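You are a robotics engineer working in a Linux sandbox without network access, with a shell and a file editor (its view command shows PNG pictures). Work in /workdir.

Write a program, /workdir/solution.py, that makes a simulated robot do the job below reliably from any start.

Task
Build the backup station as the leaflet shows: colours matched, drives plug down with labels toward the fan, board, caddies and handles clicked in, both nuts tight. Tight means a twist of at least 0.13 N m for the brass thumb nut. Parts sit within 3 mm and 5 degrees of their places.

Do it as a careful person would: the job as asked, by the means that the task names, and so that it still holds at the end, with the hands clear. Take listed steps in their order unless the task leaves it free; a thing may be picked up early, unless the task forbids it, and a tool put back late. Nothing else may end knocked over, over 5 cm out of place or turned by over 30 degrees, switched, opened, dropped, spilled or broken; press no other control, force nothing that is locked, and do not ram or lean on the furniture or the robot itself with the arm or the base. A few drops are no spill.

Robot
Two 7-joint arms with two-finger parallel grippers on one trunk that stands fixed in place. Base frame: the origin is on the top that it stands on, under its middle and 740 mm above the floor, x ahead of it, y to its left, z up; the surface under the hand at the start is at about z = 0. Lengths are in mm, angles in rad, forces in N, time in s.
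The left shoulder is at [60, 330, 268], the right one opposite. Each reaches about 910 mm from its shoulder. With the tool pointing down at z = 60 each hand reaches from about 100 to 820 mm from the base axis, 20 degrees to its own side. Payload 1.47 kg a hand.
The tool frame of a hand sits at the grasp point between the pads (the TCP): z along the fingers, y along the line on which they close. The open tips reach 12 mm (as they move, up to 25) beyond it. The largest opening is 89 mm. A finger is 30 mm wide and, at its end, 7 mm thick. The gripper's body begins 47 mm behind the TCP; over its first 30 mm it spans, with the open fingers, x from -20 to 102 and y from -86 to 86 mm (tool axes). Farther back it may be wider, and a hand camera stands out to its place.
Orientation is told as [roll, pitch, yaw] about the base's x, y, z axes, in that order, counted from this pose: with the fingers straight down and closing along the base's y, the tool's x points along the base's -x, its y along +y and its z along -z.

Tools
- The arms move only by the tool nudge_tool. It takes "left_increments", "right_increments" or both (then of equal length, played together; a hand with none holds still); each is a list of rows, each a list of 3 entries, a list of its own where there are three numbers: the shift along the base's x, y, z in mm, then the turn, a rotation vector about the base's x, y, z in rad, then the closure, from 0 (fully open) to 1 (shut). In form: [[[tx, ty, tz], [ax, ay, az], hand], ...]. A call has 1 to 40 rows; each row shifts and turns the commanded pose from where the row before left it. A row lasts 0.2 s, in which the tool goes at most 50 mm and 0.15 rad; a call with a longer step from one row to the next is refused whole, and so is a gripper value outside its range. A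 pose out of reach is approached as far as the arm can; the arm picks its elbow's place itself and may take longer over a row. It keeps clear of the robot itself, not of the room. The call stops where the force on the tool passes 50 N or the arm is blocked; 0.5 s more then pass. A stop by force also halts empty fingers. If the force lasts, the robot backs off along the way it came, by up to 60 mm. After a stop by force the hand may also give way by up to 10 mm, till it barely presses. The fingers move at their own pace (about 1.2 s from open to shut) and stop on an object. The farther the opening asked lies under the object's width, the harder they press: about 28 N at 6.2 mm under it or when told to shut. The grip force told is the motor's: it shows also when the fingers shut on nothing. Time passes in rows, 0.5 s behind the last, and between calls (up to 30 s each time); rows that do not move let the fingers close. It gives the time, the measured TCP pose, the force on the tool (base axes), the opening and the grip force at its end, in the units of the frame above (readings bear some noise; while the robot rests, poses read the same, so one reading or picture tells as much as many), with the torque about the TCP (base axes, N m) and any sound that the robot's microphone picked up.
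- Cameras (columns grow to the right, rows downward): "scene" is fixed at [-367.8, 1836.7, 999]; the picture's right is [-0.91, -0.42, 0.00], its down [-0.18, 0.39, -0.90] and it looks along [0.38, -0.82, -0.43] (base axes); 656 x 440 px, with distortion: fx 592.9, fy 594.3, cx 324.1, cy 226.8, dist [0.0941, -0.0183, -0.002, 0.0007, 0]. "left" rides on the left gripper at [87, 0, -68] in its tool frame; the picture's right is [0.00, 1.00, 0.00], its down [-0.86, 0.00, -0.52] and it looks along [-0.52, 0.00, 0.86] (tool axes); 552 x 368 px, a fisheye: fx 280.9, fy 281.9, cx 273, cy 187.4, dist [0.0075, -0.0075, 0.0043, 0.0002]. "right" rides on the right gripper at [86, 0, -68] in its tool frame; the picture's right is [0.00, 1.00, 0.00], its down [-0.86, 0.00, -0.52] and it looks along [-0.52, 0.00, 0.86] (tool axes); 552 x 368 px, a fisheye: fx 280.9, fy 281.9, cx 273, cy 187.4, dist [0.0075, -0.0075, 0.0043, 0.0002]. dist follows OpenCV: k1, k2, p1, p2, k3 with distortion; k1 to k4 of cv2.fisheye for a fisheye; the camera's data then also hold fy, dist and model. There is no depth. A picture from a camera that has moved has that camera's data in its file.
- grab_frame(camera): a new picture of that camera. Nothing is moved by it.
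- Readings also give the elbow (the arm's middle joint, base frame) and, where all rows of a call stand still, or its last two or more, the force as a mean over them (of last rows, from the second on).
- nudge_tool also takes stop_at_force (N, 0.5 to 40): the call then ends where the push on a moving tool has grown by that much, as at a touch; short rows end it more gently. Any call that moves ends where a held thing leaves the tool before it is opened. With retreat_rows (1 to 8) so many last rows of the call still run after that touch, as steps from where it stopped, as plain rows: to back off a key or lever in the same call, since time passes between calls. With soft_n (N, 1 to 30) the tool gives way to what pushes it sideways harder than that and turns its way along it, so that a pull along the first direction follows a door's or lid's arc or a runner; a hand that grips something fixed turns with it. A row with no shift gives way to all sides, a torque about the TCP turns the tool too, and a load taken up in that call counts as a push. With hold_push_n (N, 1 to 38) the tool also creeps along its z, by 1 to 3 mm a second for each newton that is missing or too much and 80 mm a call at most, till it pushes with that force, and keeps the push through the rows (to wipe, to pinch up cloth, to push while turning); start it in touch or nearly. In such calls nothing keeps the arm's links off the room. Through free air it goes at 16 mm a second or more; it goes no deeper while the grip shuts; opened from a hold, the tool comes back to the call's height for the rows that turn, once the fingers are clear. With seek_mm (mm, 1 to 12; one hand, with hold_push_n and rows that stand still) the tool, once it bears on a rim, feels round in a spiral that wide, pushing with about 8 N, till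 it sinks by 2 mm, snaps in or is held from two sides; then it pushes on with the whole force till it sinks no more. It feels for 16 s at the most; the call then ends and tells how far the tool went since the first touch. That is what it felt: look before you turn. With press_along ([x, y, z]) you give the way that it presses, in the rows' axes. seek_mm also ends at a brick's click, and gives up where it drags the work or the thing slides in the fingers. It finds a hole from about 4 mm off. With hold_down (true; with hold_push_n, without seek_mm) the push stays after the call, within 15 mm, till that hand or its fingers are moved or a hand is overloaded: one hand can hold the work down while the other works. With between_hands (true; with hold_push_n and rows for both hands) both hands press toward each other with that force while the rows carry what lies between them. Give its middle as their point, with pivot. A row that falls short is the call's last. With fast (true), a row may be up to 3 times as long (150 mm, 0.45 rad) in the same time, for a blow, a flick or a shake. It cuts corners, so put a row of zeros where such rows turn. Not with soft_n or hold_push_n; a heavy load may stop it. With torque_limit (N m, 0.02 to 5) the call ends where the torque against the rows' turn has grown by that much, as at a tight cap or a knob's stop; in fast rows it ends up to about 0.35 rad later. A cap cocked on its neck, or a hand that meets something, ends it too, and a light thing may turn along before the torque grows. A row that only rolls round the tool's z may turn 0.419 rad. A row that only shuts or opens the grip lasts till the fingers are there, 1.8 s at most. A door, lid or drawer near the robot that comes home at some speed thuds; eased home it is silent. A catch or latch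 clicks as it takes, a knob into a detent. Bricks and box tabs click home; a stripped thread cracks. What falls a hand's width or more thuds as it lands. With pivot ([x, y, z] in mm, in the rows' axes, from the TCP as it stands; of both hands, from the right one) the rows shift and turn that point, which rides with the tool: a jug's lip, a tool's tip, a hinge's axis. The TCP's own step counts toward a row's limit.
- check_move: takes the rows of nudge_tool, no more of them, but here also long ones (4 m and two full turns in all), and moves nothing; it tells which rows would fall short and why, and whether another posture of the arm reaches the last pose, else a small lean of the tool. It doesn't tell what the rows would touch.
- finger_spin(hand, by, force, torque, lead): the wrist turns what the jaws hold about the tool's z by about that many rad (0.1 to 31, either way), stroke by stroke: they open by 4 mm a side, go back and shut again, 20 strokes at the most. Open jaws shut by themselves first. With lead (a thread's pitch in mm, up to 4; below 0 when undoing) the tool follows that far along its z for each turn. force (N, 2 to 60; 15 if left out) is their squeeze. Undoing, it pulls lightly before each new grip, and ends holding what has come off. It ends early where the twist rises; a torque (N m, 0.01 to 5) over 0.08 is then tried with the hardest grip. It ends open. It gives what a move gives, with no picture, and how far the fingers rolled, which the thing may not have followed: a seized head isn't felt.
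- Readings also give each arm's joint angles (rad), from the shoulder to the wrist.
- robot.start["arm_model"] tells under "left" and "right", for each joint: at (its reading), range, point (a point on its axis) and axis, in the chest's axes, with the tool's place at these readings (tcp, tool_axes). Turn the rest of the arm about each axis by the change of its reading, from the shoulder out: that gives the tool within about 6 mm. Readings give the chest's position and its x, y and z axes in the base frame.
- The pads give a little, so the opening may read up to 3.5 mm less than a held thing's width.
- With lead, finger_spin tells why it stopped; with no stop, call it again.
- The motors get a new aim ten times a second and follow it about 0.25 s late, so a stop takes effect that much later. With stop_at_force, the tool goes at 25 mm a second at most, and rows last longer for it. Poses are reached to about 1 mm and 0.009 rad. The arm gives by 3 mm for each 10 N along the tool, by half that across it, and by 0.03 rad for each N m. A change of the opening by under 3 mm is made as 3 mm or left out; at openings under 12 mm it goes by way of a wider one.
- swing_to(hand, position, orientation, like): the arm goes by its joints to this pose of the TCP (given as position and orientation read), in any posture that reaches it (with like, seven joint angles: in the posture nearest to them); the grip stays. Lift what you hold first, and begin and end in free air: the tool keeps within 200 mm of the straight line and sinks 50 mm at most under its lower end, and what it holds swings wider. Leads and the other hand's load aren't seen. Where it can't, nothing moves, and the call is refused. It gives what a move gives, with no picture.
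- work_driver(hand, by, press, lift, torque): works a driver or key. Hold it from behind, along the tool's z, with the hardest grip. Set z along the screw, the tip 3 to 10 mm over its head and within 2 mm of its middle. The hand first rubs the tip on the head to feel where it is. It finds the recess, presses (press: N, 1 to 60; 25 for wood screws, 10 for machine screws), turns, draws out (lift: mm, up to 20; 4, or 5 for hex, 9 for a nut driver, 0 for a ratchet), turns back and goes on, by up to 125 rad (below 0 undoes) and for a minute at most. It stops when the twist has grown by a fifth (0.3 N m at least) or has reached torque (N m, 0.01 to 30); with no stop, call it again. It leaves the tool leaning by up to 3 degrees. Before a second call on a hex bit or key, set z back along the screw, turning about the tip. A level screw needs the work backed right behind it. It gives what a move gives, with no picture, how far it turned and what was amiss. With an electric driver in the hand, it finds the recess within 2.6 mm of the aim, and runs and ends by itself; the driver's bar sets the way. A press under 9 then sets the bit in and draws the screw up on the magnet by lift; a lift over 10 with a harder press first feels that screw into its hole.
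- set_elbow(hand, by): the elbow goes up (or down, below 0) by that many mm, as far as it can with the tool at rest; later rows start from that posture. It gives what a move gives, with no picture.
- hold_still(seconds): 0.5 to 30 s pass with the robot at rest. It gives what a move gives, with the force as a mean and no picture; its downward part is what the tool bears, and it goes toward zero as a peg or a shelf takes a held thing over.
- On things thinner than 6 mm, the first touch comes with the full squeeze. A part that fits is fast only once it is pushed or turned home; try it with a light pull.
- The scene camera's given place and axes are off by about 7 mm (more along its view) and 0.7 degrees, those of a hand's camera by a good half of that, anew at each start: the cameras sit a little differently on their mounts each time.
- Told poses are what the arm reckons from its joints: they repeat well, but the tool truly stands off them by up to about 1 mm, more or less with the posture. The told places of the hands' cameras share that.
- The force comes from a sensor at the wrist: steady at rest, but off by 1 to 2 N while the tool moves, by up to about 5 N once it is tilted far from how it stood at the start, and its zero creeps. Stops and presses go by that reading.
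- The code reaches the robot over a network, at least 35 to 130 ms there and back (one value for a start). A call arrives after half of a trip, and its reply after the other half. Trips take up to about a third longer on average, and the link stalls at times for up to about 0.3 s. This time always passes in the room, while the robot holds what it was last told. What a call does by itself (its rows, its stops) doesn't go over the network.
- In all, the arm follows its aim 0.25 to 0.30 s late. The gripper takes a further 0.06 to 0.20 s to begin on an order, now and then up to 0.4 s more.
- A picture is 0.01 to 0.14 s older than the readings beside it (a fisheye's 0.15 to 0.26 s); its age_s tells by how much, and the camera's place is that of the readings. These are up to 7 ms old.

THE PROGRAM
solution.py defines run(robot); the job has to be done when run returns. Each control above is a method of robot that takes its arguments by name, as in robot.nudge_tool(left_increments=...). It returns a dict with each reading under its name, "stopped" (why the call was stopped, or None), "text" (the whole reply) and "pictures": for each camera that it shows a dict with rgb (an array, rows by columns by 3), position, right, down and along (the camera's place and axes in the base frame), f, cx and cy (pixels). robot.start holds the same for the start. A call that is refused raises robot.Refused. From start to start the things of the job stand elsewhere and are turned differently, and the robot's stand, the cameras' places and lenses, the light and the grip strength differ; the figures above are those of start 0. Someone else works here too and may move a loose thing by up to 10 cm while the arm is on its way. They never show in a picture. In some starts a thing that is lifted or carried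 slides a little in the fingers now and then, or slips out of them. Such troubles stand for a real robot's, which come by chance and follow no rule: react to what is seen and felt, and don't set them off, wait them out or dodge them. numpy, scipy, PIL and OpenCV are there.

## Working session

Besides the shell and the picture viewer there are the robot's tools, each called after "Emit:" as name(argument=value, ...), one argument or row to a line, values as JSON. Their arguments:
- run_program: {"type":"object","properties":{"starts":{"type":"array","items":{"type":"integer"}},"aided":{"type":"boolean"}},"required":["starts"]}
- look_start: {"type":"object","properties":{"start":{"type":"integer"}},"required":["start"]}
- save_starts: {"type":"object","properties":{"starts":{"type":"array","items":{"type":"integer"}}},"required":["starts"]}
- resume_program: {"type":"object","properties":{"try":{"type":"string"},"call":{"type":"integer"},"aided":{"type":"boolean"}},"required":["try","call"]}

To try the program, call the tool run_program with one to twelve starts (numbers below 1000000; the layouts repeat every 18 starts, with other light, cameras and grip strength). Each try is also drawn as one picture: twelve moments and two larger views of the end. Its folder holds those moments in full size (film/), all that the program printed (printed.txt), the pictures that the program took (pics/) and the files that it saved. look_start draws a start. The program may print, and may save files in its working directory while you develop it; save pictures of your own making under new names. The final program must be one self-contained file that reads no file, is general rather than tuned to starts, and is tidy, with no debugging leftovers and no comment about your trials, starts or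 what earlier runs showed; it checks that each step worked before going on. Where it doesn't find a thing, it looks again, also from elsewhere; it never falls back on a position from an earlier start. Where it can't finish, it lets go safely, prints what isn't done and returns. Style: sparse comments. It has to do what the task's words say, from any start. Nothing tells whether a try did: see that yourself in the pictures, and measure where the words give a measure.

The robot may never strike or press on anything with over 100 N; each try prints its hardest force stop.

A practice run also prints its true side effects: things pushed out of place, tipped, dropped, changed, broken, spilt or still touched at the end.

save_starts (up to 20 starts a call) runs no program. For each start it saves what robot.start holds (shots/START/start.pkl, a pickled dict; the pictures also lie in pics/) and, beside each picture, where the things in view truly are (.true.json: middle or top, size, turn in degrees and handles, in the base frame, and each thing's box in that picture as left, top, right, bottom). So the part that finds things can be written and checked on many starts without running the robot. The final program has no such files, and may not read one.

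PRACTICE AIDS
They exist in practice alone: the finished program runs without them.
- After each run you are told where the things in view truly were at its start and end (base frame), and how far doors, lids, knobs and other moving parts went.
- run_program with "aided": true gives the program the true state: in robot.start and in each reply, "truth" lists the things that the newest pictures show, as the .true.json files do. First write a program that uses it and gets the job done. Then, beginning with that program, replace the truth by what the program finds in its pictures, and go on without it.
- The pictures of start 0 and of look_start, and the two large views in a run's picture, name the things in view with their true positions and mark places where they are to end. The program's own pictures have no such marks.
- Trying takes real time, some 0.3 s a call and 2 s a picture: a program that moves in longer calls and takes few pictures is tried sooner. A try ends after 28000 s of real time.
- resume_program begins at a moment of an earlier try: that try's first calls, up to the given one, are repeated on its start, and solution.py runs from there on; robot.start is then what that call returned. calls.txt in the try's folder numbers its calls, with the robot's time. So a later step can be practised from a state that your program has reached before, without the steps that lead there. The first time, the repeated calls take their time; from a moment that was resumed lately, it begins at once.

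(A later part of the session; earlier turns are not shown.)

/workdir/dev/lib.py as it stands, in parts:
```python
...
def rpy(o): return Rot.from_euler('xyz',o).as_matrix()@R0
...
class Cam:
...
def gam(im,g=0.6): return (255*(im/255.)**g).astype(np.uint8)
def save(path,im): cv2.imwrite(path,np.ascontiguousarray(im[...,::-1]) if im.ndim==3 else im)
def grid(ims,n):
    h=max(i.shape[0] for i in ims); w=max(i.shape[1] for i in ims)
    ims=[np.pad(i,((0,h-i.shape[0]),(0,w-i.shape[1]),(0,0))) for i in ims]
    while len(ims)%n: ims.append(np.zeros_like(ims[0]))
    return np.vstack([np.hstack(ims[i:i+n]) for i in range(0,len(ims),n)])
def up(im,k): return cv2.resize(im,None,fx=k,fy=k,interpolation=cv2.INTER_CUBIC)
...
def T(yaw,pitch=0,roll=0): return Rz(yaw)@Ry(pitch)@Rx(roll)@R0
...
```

```bash
cd /workdir; cat dev/h1.py; cat dev/h2.py; cat dev/top.py; cat solution.py; ls -la runs/*/shots.pkl; ls shots/0 shots/0/pics start0 start0/pics pics; tail -20 runs/005_start3/printed.txt
```

```text
from mfit import *
S=pickle.load(open('../runs/003_start0/shots.pkl','rb'))
C=[Cam(p) for t,p,l in S]
def housing(p):
    L,W,H=p['L'],p['W'],p['H']; wi=p['wi']; li=p['li']
    s=rect(-L,L,-W,W,H)+[[(u,-wi,H),(u,wi,H)] for u in (-li,li)]
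    s+=[[(u*L,v*W,0),(u*L,v*W,H)] for u in (-1,1) for v in (-1,1)]
    for i in range(4):
        for e in (-1,1):
            u=p['m0']+i*p['mp']+e*p['mw']
            for v in (-1,1): s+=[[(u,v*(W-2.5),H),(u,v*(W-0.5),H)]]*3+[[(u,v*W,H-1),(u,v*W,H-9)]]*2
    b=[(-L,L,wi,W,0,H),(-L,L,-W,-wi,0,H),(-L,-li,-W,W,0,H),(li,L,-W,W,0,H)]
    return s,b
if __name__=='__main__':
    A=Rz(np.radians(-98)); H=np.array([458,-16,95.])
    def px(i,k,x,y):
        x-=1000*(k%2); y-=440*(k//2); return C[i].proj(H+A[:,0]*(x/4-125)-A[:,1]*(y/4-55))
    pts={9:(0,[(62,7,-1,1),(950,9,1,1),(60,358,-1,-1)]),12:(1,[(1070,17,-1,1),(1949,17,1,1),(1063,362,-1,-1),(1945,367,1,-1)]),19:(2,[(30,474,-1,1),(915,483,1,1),(27,823,-1,-1),(911,835,1,-1)]),17:(3,[(1088,483,-1,1),(1971,487,1,1)])}
    from scipy.optimize import least_squares
    def f(x):
        r=[]
        for i,(k,l) in pts.items():
            c=corrected(C[i],x[4:])
            for a,b,u,v in l: r+=list(c.proj(x[:3]+Rz(x[3])@[112*u,45*v,0])-px(i,k,a,b))
        return np.r_[r,x[4:]*0.1]
    o=least_squares(f,np.r_[458,-16,95,np.radians(-98),np.zeros(6)]); print(o.x,np.degrees(o.x[3]),o.fun)
    x=o.x
    par=dict(x=x[0],y=x[1],yaw=np.degrees(x[3]),H=x[2],L=112,W=45,wi=41,li=95.5,m0=-54,mp=28,mw=8.5,**dict(zip(CK,x[4:])))
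    cams=[C[i] for i in list(range(8,18))+[19,20]]
    par,cc,pv=fit(cams,housing,par,['x','y','yaw','H','li','m0','mp','mw']+CK,ks=(5,4,3,2,2))
    par,cc,pv=fit(cams,housing,par,['x','y','yaw','H','li','m0','mp','mw','W','L']+CK,ks=(2,2,1.5,1.5),perview=3)
    print(pv)
    pickle.dump((par,cc),open('/tmp/h1.pkl','wb'))
    R,t=place(par); t=t+[0,0,par['H']]
    ims=[gam(ortho(cc[i],t,R[:,0],-R[:,1],(-120,120),(-50,50),0.125),0.55) for i in (1,4,10)]
    for im in ims:
        for u in range(-110,111,10): im[395:405,int((u+120)*8)]=[255,0,255]
    save('/tmp/a.png',grid(ims,1))
from mfit import *
from h1 import housing
S=pickle.load(open('../runs/004_start1/shots.pkl','rb'))
C=[Cam(p) for t,p,l in S]
base=dict(x=476,y=3,yaw=-91,H=100,L=112,W=45,wi=41,li=95.7,m0=-52,mp=28,mw=8.7)
out={}
for h,ids in (('left',list(range(9,16))+[16]),('right',range(40,45))):
    cams=[C[i] for i in ids if S[i][0]=='hous']
    best=None
    par,cc,pv=fit(cams,housing,base,['x','y','yaw']+CK[:3],ks=(14,12,10,8,8,6,6,5,4,3))
    par,cc,pv=fit(cams,housing,par,['x','y','yaw']+CK,ks=(4,3,3,2,2))
    par,cc,pv=fit(cams,housing,par,['x','y','yaw','H','li','m0','mp','mw','W','L']+CK,ks=(2,2,1.5,1.5),perview=3)
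    print(pv.std(0)); out[h]=(par,cc)
pickle.dump(out,open('/tmp/h2.pkl','wb'))
def h3(p):
    s=[];b=[]
    for i in range(8):
        for v in (-1,1):
            s+=[[(p[f'r{i}a'],v*p['rv'],p['rz']),(p[f'r{i}b'],v*p['rv'],p['rz'])]]+[[(p[f'r{i}{e}'],v*(p['rv']+0.7),p['rz']),(p[f'r{i}{e}'],v*39,p['rz'])] for e in 'ab']*3
    s0,b=housing(p)
    return s,b
r=[-95,-84,-78,-61.8,-43.5,-33.7,-15.8,-5.3,12.5,23.2,40,52.3,69,80,87.6,95.6]
for par,cc in (out['left'],out['right'],pickle.load(open('/tmp/h1.pkl','rb'))):
    par={k:v for k,v in par.items() if k not in CK}; par.update(rv=35,rz=97); fr=['rv','rz']
    for i in range(8): par[f'r{i}a']=r[2*i]; par[f'r{i}b']=r[2*i+1]; fr+=[f'r{i}a',f'r{i}b']
    fit(cc,h3,par,fr,ks=(2.5,2,2,1.5,1.5))
from mfit import *
ims=[]
for i in range(18):
    s=pickle.load(open(f'../shots/{i}/start.pkl','rb')); out=None
    for h in ('left','right'):
        c=Cam(s['pictures'][h]); c.rgb=gam(c.rgb,0.7)*finger_mask(c)[...,None]
        im=ortho(c,[0,0,0],[0,-1,0],[-1,0,0],(-650,950),(-950,50),3.3)
        if out is None: out=im
        else:
            m=(im.max(2)>0)&((np.arange(im.shape[1])*3.3-650>150)[None]|(out.max(2)==0)); out[m]=im[m]
    P=lambda x,y:(int((650-y)/3.3),int((950-x)/3.3))
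    for y in (330,-330): cv2.circle(out,P(60,y),19,(255,0,255),1)
    for y in range(-900,601,100): cv2.line(out,P(-50,y),P(-20 if y%500 else 20,y),(255,255,0),1)
    cv2.putText(out,str(i),(5,20),0,0.7,(255,255,0),2); ims.append(out)
save('/tmp/a.png',grid(ims,4))
import sys; sys.path.insert(0,'/workdir/dev')
from lib import *
pi=np.pi
def run(robot):
    b=B(robot); L,Rr='left','right'
    b.go(Rr,[400,-280,330],g=0.8)
    H=np.array([426,80,0.])
    rng=np.random.default_rng(0)
    swing(b,L,H+[0,0,260],T(pi))
    for yaw in (pi,1.5*pi,1.85*pi,pi/2,0.1*pi):
        for pt,ro,z in ((0,0,175),(-0.45,0,190),(0.4,0.0,180),(0,0.45,215),(0,-0.45,215)):
            R=T(yaw,pt,ro); p=H+[0,0,z]+Rz(yaw)@[15,0,0]
            if swing(b,L,p,R): b.shot(L,'hous')
    swing(b,L,H+[0,0,200],T(pi))
    for d in ([0.3,0,0],)*5+([0,0.3,0],)*5+([0,0,0],)*2+([0,-1,0],)*3+([0,0,-1],)*3:
        b.last=robot.nudge_tool(left_increments=[[d,[0,0,0],0]]); print(d,b.last['left_position'],b.last['left_orientation'],b.last['left_joint angles'])
    b.last=robot.hold_still(seconds=2); b.say(L)
    swing(b,L,[420,130,300],T(0))
    swing(b,Rr,[400,-260,300],T(pi/2))
    swing(b,Rr,[400,-160,290],T(pi/2,-0.9)); b.grip(Rr,0); b.shot(Rr,'hand')
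    swing(b,L,[420,130,300],T(pi/2)); b.shot(Rr,'hand');b.grip(L,0.8); b.shot(Rr,'hand')
    swing(b,L,[420,130,300],T(pi)); b.shot(Rr,'hand')
    swing(b,L,[420,130,300],T(1.5*pi)); b.shot(Rr,'hand'); b.grip(L,0); b.shot(Rr,'hand')
-rw-r--r-- 1 agent agent  3684176 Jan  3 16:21 runs/002_start0/shots.pkl
-rw-r--r-- 1 agent agent 19575061 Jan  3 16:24 runs/003_start0/shots.pkl
-rw-r--r-- 1 agent agent 33046483 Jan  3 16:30 runs/004_start1/shots.pkl
-rw-r--r-- 1 agent agent 18962895 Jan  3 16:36 runs/005_start3/shots.pkl
pics:

shots/0:
pics
start.pkl

shots/0/pics:
000_left.json
000_left.png
000_left.true.json
000_right.json
000_right.png
000_right.true.json
000_scene.json
000_scene.png
000_scene.true.json

start0:
pics

start0/pics:
000_left.json
000_left.png
000_right.json
000_right.png
000_scene.json
000_scene.png
[0, 0.3, 0] [428.2, 80.2, 199.7] [0.002, -0.002, 3.138] [0.435, -0.051, 0.159, 2.182, 0.012, 1.011, 0.583]
[0, 0.3, 0] [428.1, 80.1, 199.6] [0.002, -0.002, 3.138] [0.435, -0.051, 0.159, 2.182, 0.012, 1.011, 0.583]
[0, 0.3, 0] [427.4, 81.3, 199.7] [0.002, -0.002, 3.138] [0.433, -0.054, 0.159, 2.185, 0.012, 1.011, 0.581]
[0, 0.3, 0] [427.4, 81.2, 199.8] [0.002, -0.002, 3.138] [0.433, -0.054, 0.159, 2.185, 0.012, 1.011, 0.581]
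[0, 0.3, 0] [427.4, 81.2, 199.8] [0.002, -0.002, 3.138] [0.433, -0.054, 0.159, 2.185, 0.012, 1.011, 0.581]
[0, 0, 0] [427.4, 81.2, 199.8] [0.002, -0.002, 3.138] [0.433, -0.054, 0.159, 2.185, 0.012, 1.011, 0.581]
[0, 0, 0] [427.4, 81.2, 199.8] [0.002, -0.002, 3.138] [0.433, -0.054, 0.159, 2.185, 0.012, 1.011, 0.581]
[0, -1, 0] [427.4, 81.2, 199.8] [0.002, -0.002, 3.138] [0.433, -0.054, 0.159, 2.185, 0.012, 1.011, 0.581]
[0, -1, 0] [427.2, 79.3, 199.5] [0.002, -0.002, 3.138] [0.435, -0.051, 0.161, 2.182, 0.012, 1.011, 0.585]
[0, -1, 0] [427.9, 78.3, 199.6] [0.002, -0.002, 3.138] [0.436, -0.047, 0.161, 2.178, 0.012, 1.011, 0.586]
[0, 0, -1] [427.9, 78.4, 199.5] [0.002, -0.002, 3.138] [0.436, -0.047, 0.161, 2.18, 0.012, 1.011, 0.586]
[0, 0, -1] [427.9, 78.3, 198.4] [0.002, -0.002, 3.138] [0.436, -0.047, 0.161, 2.182, 0.012, 1.007, 0.586]
[0, 0, -1] [427.6, 78.3, 197.3] [0.002, -0.004, 3.138] [0.436, -0.045, 0.161, 2.183, 0.012, 1.005, 0.586]
 86.2 p [427.6, 78.2, 197.4] o [0.002, -0.002, 3.138] F [0.1, 0.1, -0.1] M [-0.01, 0.03, 0.0] open 88.9 0.0 | None {'hardest press of base, trunk or arm so far': '111 N', 'stops so far': 1}
swing 4.4s [ 0.51 -0.23 -0.    2.07 -0.    1.3  -2.63] dq 0.057 [-0.2 -0.1 -0.2] [ 0. -2.  3.] 
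swing 6.0s [ 0.2  -0.45 -0.    2.26 -0.    1.33  1.77] dq 0.036 [0.  0.3 0.3] [-0.   2.   0.2] 
swing 2.0s [-0.02 -0.41 -0.    2.47  0.95  1.29  1.17] dq 0.005 [ 0.3 -0.4 -0.3] [-5.   -1.24 -3.36] 
swing 2.6s [ 0.51 -0.23  0.    2.07  0.    1.3  -1.06] dq 0.02 [0.1 0.3 0. ] [4.  0.  0.2] 
swing 2.6s [ 0.51 -0.23  0.    2.07  0.    1.3   0.51] dq 0.018 [ 0.5  0.1 -0.3] [-2.    3.    0.41] 
swing 2.6s [ 0.51 -0.23  0.    2.07  0.    1.3   2.08] dq 0.005 [-0.3  0.4  0.2] [ 0.  -2.   3.8] 
```

View /workdir/start0/pics/000_scene.png

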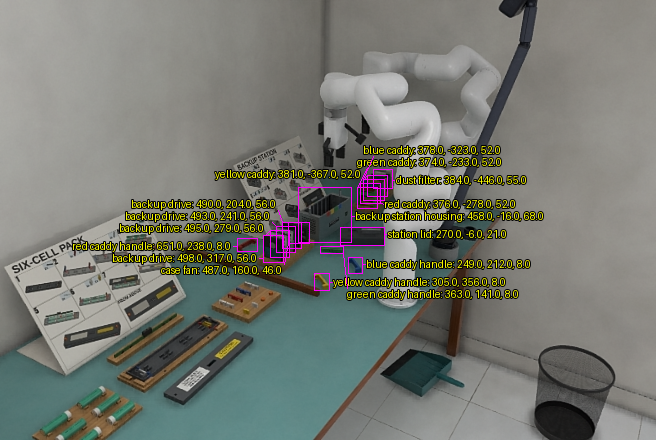

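```bash
cd /workdir/dev; cat > /tmp/v.py <<'E'
from mfit import *
S=pickle.load(open('../runs/005_start3/shots.pkl','rb'))
print([ (i,t) for i,(t,p,l) in enumerate(S)])
save('/tmp/a.png',grid([gam(S[i][1]['rgb'],0.7)[::-1,::-1] for i in (25,26,27,28,29,30)],3))
S=pickle.load(open('../runs/004_start1/shots.pkl','rb'))
save('/tmp/b.png',grid([gam(S[i][1]['rgb'],0.7) for i in (8,12,18,22,28,32,35,46,50)],3))
E
PYTHONPATH=. python3 /tmp/v.py; head -30 ../runs/005_start3/printed.txt; head -5 ../runs/005_start3/calls.txt
```

```text
go [ 400 -280  330] stopped stopped in row 5 (right hand): the arm was blocked (forearm on something outside); the commanded pose is now the measured one [ 0.2  0.  -0.1] [-15.2  54.5   9. ]
swing 4.3s [ 0.6  -0.11  0.    2.07  0.    1.18  0.6 ] dq 0.045 [-0.3 -0.2  0.3] [ 2.   -0.   -1.59] 
swing 1.1s [ 0.62 -0.06  0.    2.27 -0.    0.93  0.62] dq 0.025 [ 0.2  0.3 -0.2] [ 2.    2.   -3.59] 
swing 1.4s [ 0.5   0.22 -0.    1.86  0.21  1.46  0.44] dq 0.004 [-0.2 -0.4  0.5] [ 0.    2.   -3.59] 
swing 1.9s [ 0.69 -0.24  0.    2.55 -0.48  0.57  1.06] dq 0.028 [ 0.  -0.3 -0.1] [ 4.6  -1.    0.36] 
swing 2.0s [ 0.46 -0.24 -0.    2.42  0.55  0.84  0.11] dq 0.012 [ 0.  -0.1  0.6] [-4.  -2.  -1.6] 
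swing 1.8s [ 0.79  0.13  0.    1.92 -0.32  1.43  0.89] dq 0.017 [-0.2  0.3 -0.2] [-1.   -2.    1.59] 
swing 2.3s [ 0.63  0.   -0.    2.2  -0.    0.94  2.2 ] dq 0.061 [ 0.4  0.2 -0.5] [2.  2.  1.8] 
swing 1.5s [ 0.48 -0.13 -0.    2.39  0.59  0.76  1.65] dq 0.004 [-0.1  0.1  0.3] [-0.   -1.8  -4.33] 
swing 1.9s [ 0.77  0.2   0.    1.92 -0.29  1.31  2.46] dq 0.006 [ 0.3 -0.1 -0.1] [-2.    1.84  4.57] 
swing 1.6s [ 0.72 -0.24 -0.    2.46 -0.5   0.64  2.65] dq 0.009 [-0.4  0.2  0.2] [-2.   0.  -0.2] 
swing 1.8s [ 0.51  0.27 -0.    1.73  0.21  1.55  2.03] dq 0.014 [ 0.3 -0.5  0.3] [-4.   -5.   -1.19] 
swing 6.7s [ 0.59  0.02  0.    2.17 -0.    0.94 -3.02] dq 0.183 [-0.57 -0.09 -0.3 ] [-1.36 -2.67  0.24] 
swing 1.5s [ 0.6  -0.23  0.    2.58 -0.16  0.35 -2.87] dq 0.011 [-0.47 -0.09  0.1 ] [ 2.3  -3.42  1.98] 
swing 2.1s [ 0.57  0.33 -0.    1.73  0.04  1.48 -3.05] dq 0.003 [-0.67 -0.09 -0.7 ] [ 1.37  2.67 -3.76] 
swing 1.4s [ 0.79  0.07  0.    2.02 -0.45  1.24 -2.63] dq 0.038 [-1.07  0.01 -0.6 ] [-2.69 -0.87 -1.76] 
swing 6.9s [ 0.4  -0.   -0.    2.13  0.51  1.11  2.82] dq 0.124 [0.03 0.31 0.  ] [ 0.91  1.78 -1.76] 
swing 5.1s [ 0.57 -0.05  0.    2.26 -0.    0.93 -1.  ] dq 0.017 [ 0.1 -0.3 -0.3] [ 0.   2.  -3.8] 
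swing 1.3s [ 0.74  0.15  0.    1.96 -0.33  1.35 -0.7 ] dq 0.065 [ 0.7 -0.1 -0.4] [-5.   -0.01  2.2 ] 
swing 1.8s [ 0.43 -0.15 -0.    2.42  0.53  0.77 -1.5 ] dq 0.065 [-0.1 -0.1 -0.1] [2.  0.  0.2] 
swing 1.7s [ 0.46  0.22  0.    1.79  0.2   1.54 -1.16] dq 0.051 [ 0.3  0.2 -0.2] [ 0.  -3.   1.2] 
swing 1.9s [ 0.66 -0.31  0.    2.53 -0.48  0.62 -0.57] dq 0.016 [-0.1 -0.2  0. ] [-0.   3.   2.2] 
swing 2.7s [ 0.57  0.01 -0.    2.19 -0.    0.94 -2.25] dq 0.038 [0.43 0.06 0.2 ] [-1.59 -1.57 -0.16] 
swing 1.6s [ 0.71 -0.14  0.    2.4  -0.59  0.73 -1.7 ] dq 0.07 [-0.27  0.06 -0.1 ] [-1.09 -2.46  0.97] 
swing 1.8s [ 0.44  0.21 -0.    1.9   0.28  1.33 -2.5 ] dq 0.038 [-0.67 -0.44  0.2 ] [ 6.75  0.09 -2.88] 
swing 1.4s [ 0.7   0.26  0.    1.74 -0.23  1.53 -2.07] dq 0.009 [ 0.03 -0.24 -0.1 ] [ 0.62 -1.9  -0.16] 
swing 1.8s [ 0.47 -0.23 -0.    2.44  0.52  0.67 -2.72] dq 0.066 [-0.37 -0.34 -0.2 ] [-1.9  -0.62 -0.16] 
swing 4.6s [ 0.6  -0.06  0.    2.19 -0.    1.01  0.6 ] dq 0.164 [-0.3  0.2  0.1] [-2.    2.   -1.59] 
[0.3, 0, 0] [425.6, 80.1, 199.9] [0.002, -0.004, 3.138] [0.436, -0.056, 0.161, 2.189, 0.014, 1.011, 0.585]
[0.3, 0, 0] [426.7, 80.7, 199.8] [0.002, -0.002, 3.138] [0.435, -0.054, 0.159, 2.187, 0.014, 1.011, 0.583]
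1 3.7 s nudge_tool
2 8.0 s swing_to
3 9.1 s swing_to
4 9.1 s grab_frame
5 10.5 s swing_toTraceback (most recent call last):
  File "/tmp/v.py", line 1, in <module>
    from mfit import *
  File "/workdir/dev/mfit.py", line 2, in <module>
    from lib import *
  File "/workdir/dev/lib.py", line 1, in <module>
    import numpy as np, pickle, os, sys, time, cv2
ModuleNotFoundError: No module named 'cv2'
```

View /tmp/a.png

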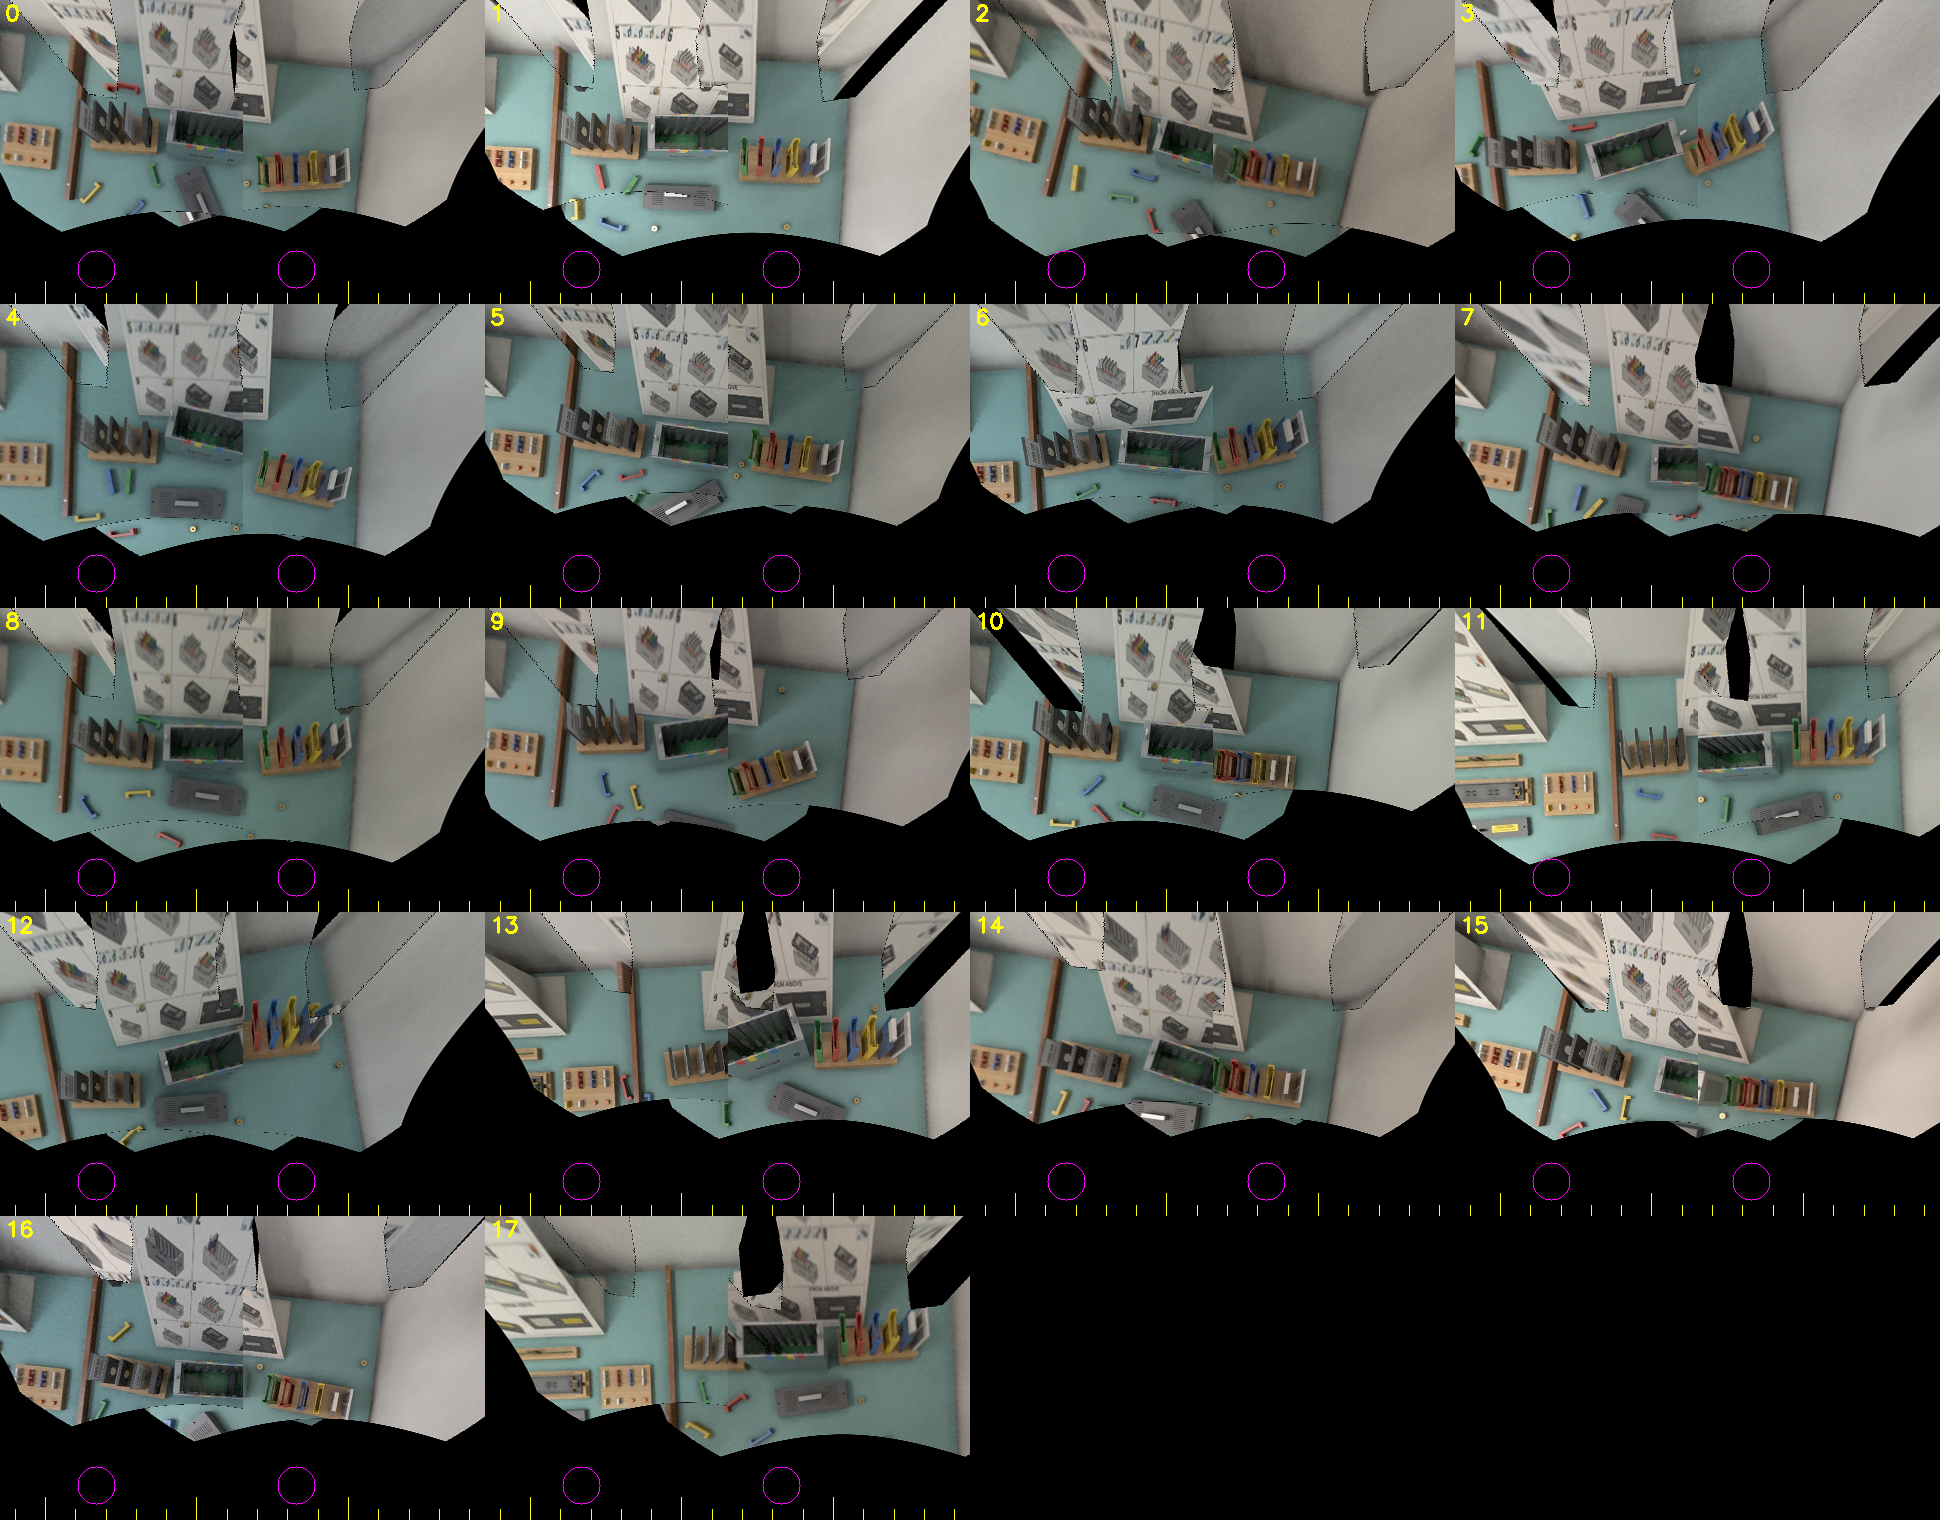

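View /tmp/b.png

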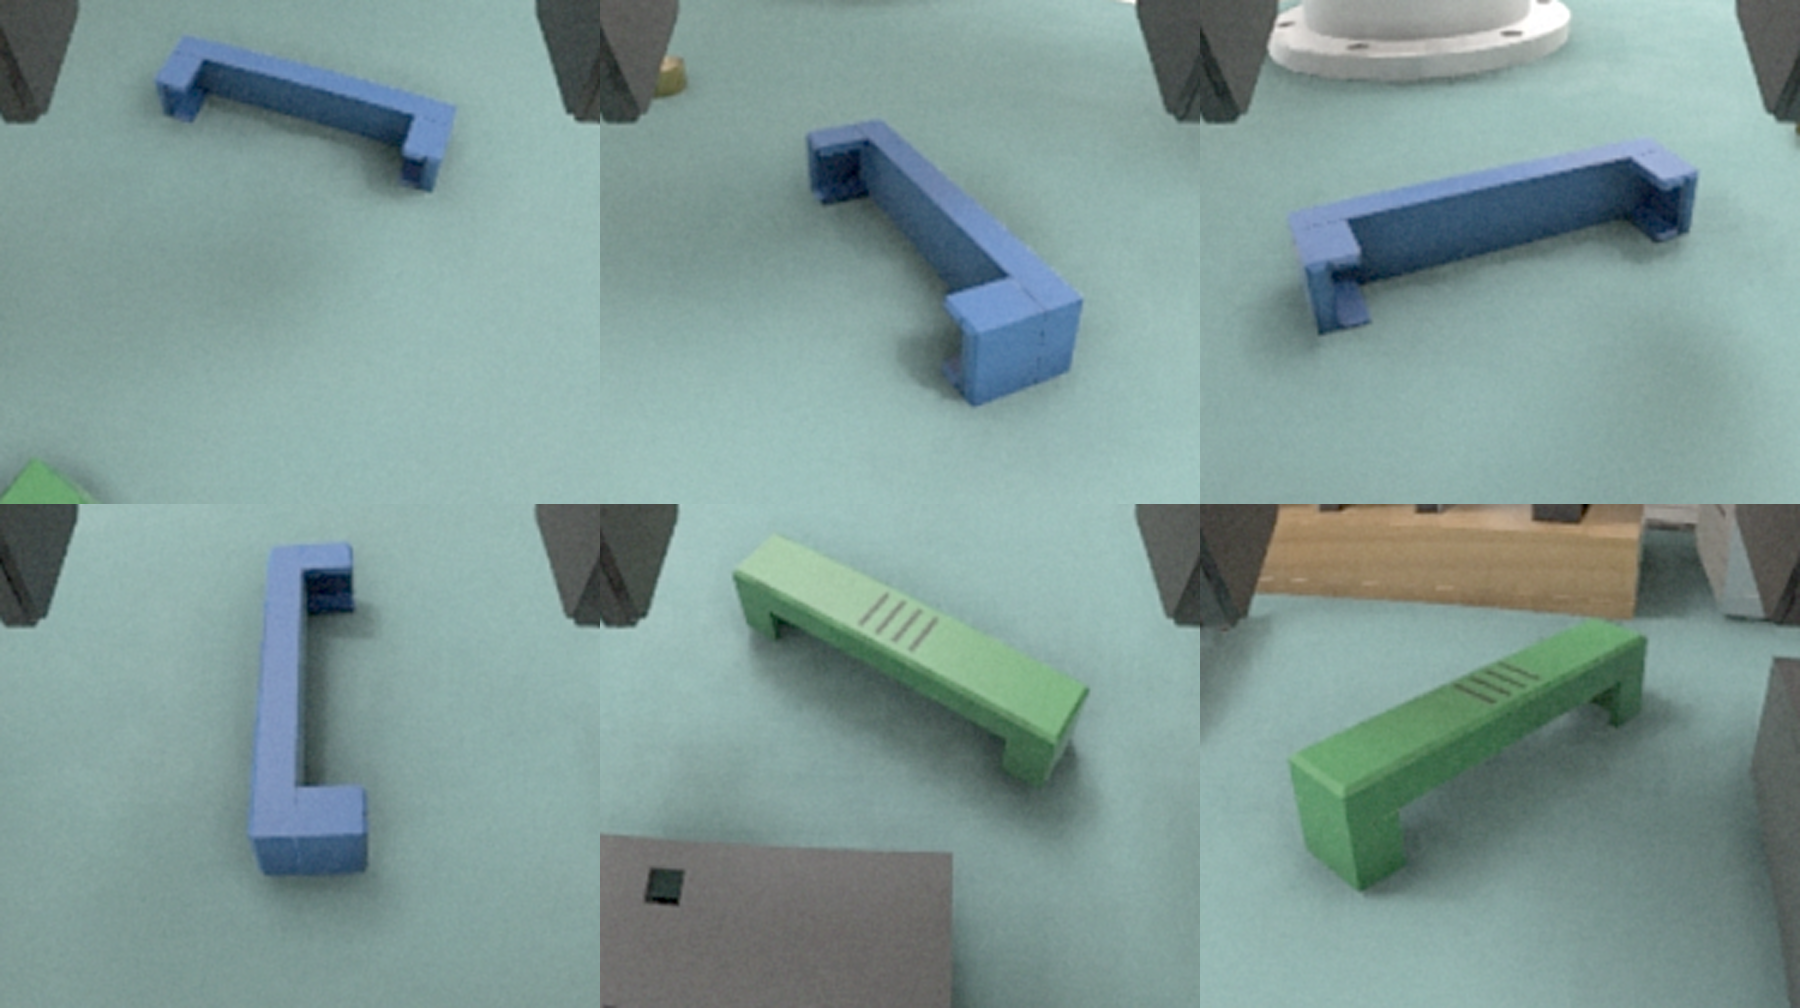

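View /tmp/a.png

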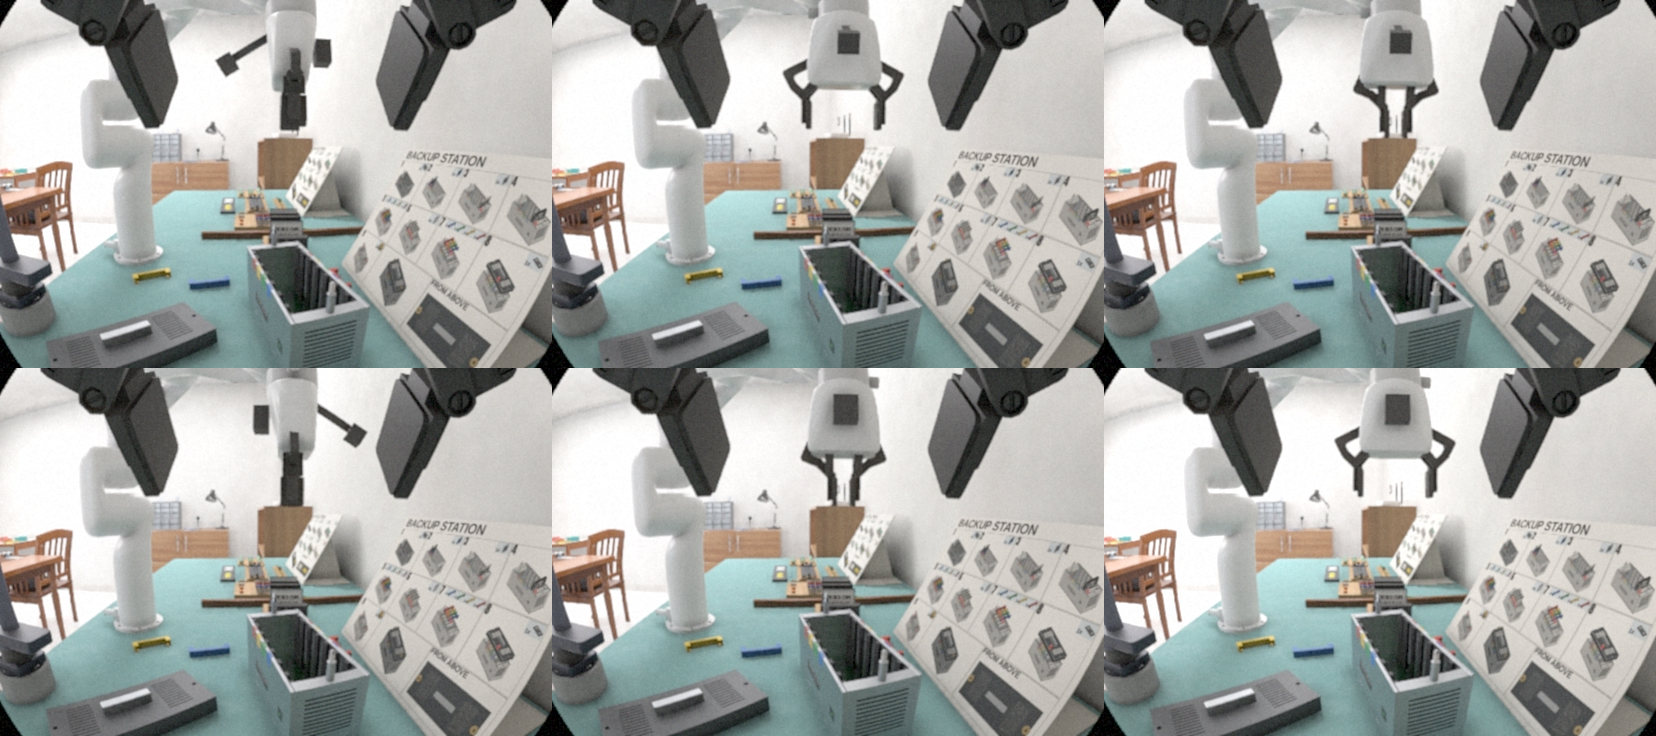

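View /tmp/b.png

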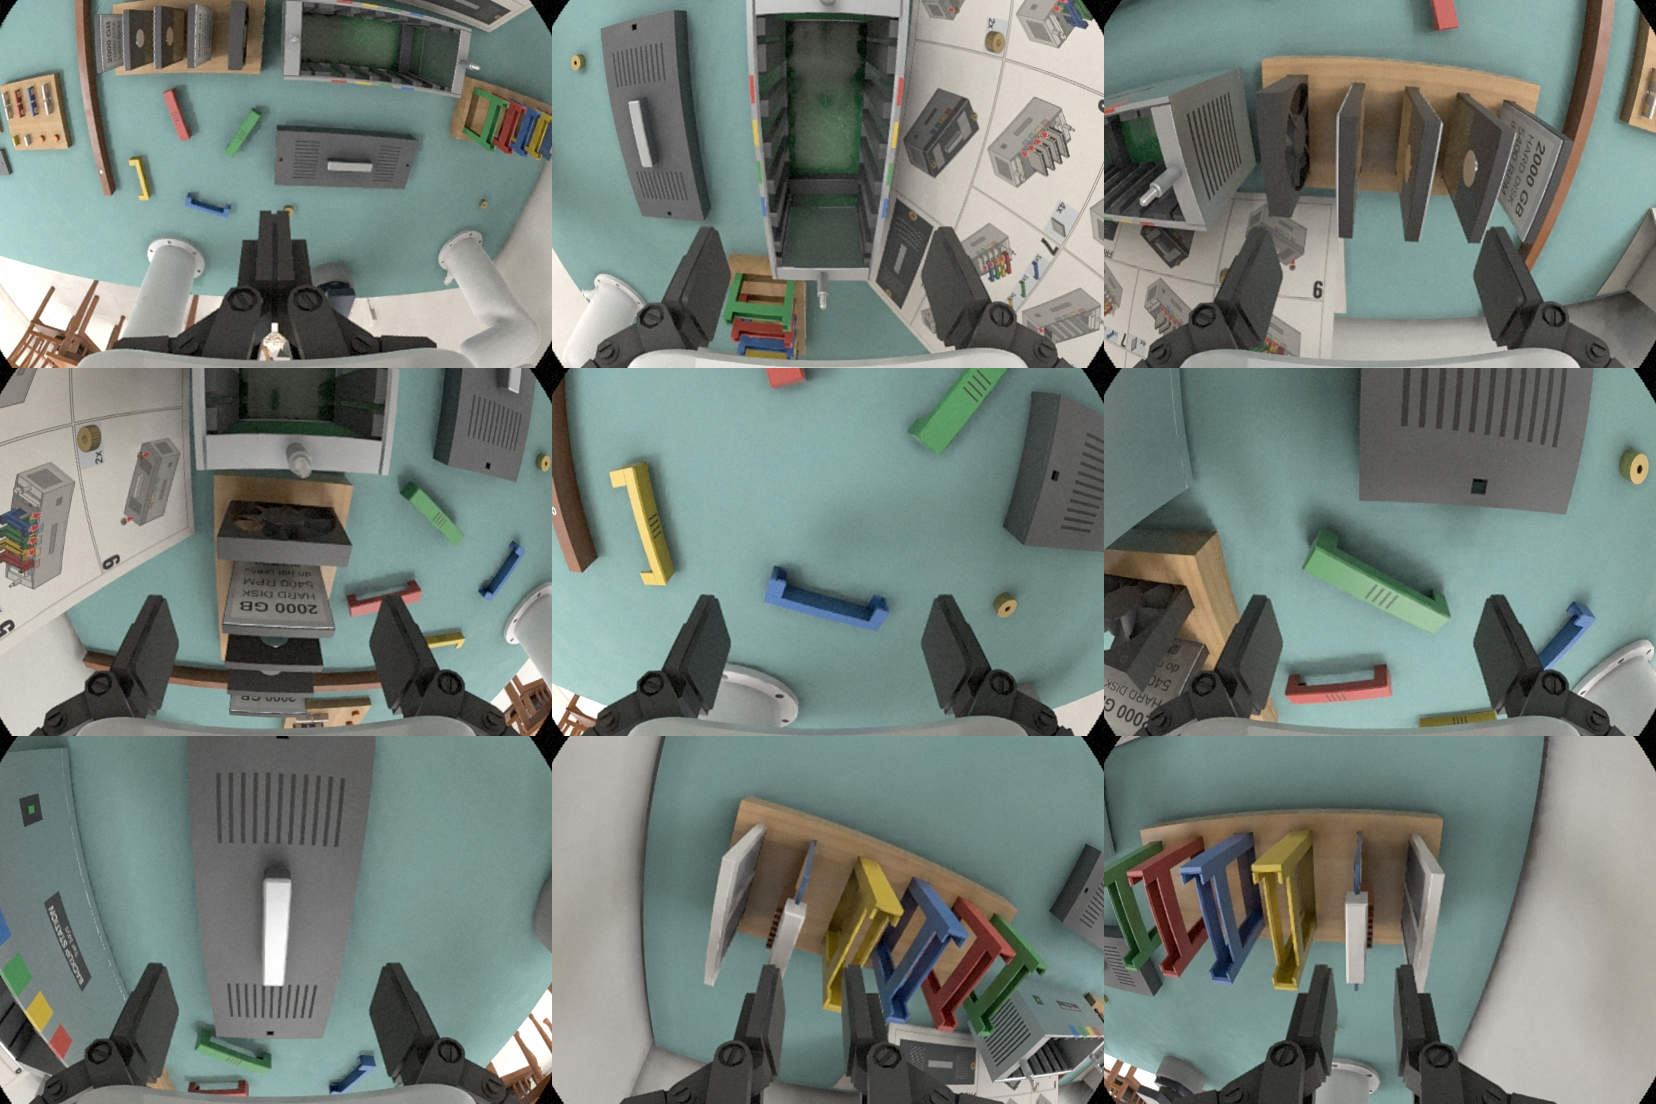

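```bash
cd /workdir/dev; cat > h3.py <<'E'
from mfit import *
from h1 import housing
import json
S=pickle.load(open('../runs/005_start3/shots.pkl','rb'))
C=[Cam(p) for t,p,l in S]
tr=json.load(open('../shots/3/pics/000_scene.true.json')); 
t=[x for x in (tr if isinstance(tr,list) else tr['things']) if 'housing' in str(x)][0]; print(t)
for i in (0,3,7):
    l=S[i][2]; R=rpy(l['left_orientation']); print(R.T@(C[i].c-l['left_position']),(R.T@C[i].R).round(4).tolist(), S[i][1]['position'],S[i][1]['right'])
E
./py h3.py; cat > /tmp/v.py <<'E'
from mfit import *
S=pickle.load(open('../runs/005_start3/shots.pkl','rb'))
m=np.mean([S[i][1]['rgb'] for i in range(25)],0)
S=pickle.load(open('../runs/004_start1/shots.pkl','rb'))
m2=np.mean([S[i][1]['rgb'] for i in range(45,54)],0)
f=lambda m:np.clip(255*(m/110.)**0.7,0,255).astype(np.uint8)
save('/tmp/a.png',grid([up(f(m)[215:,20:210],4),up(f(m2)[215:,160:350],4)],2))
E
./py /tmp/v.py
```

```text
{'name': 'backup station housing', 'centre': [426.0, 80.0, 68.0], 'size': [224.0, 90.0, 135.0], 'yaw': -73.0, 'tilt': 0, 'foot_top_z': [0.0, 135.0], 'box': [310, 156, 372, 263]}
[ 85.97   1.66 -66.48] [[-0.0014, -0.857, -0.5153], [1.0, -0.0017, 0.0001], [-0.0009, -0.5153, 0.857]] [497.3  78.2 241.1] [-0.01 -1.   -0.  ]
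[ 86.28   1.13 -66.24] [[-0.0004, -0.856, -0.5169], [1.0, -0.0008, 0.0005], [-0.0008, -0.5169, 0.856]] [497.2 107.8 275.8] [-0.   -0.9   0.44]
[ 86.15   1.17 -66.62] [[-0.0016, -0.8555, -0.5178], [1.0, -0.002, 0.0003], [-0.0013, -0.5178, 0.8555]] [427.4 118.5 274.7] [ 1.  0. -0.]
```

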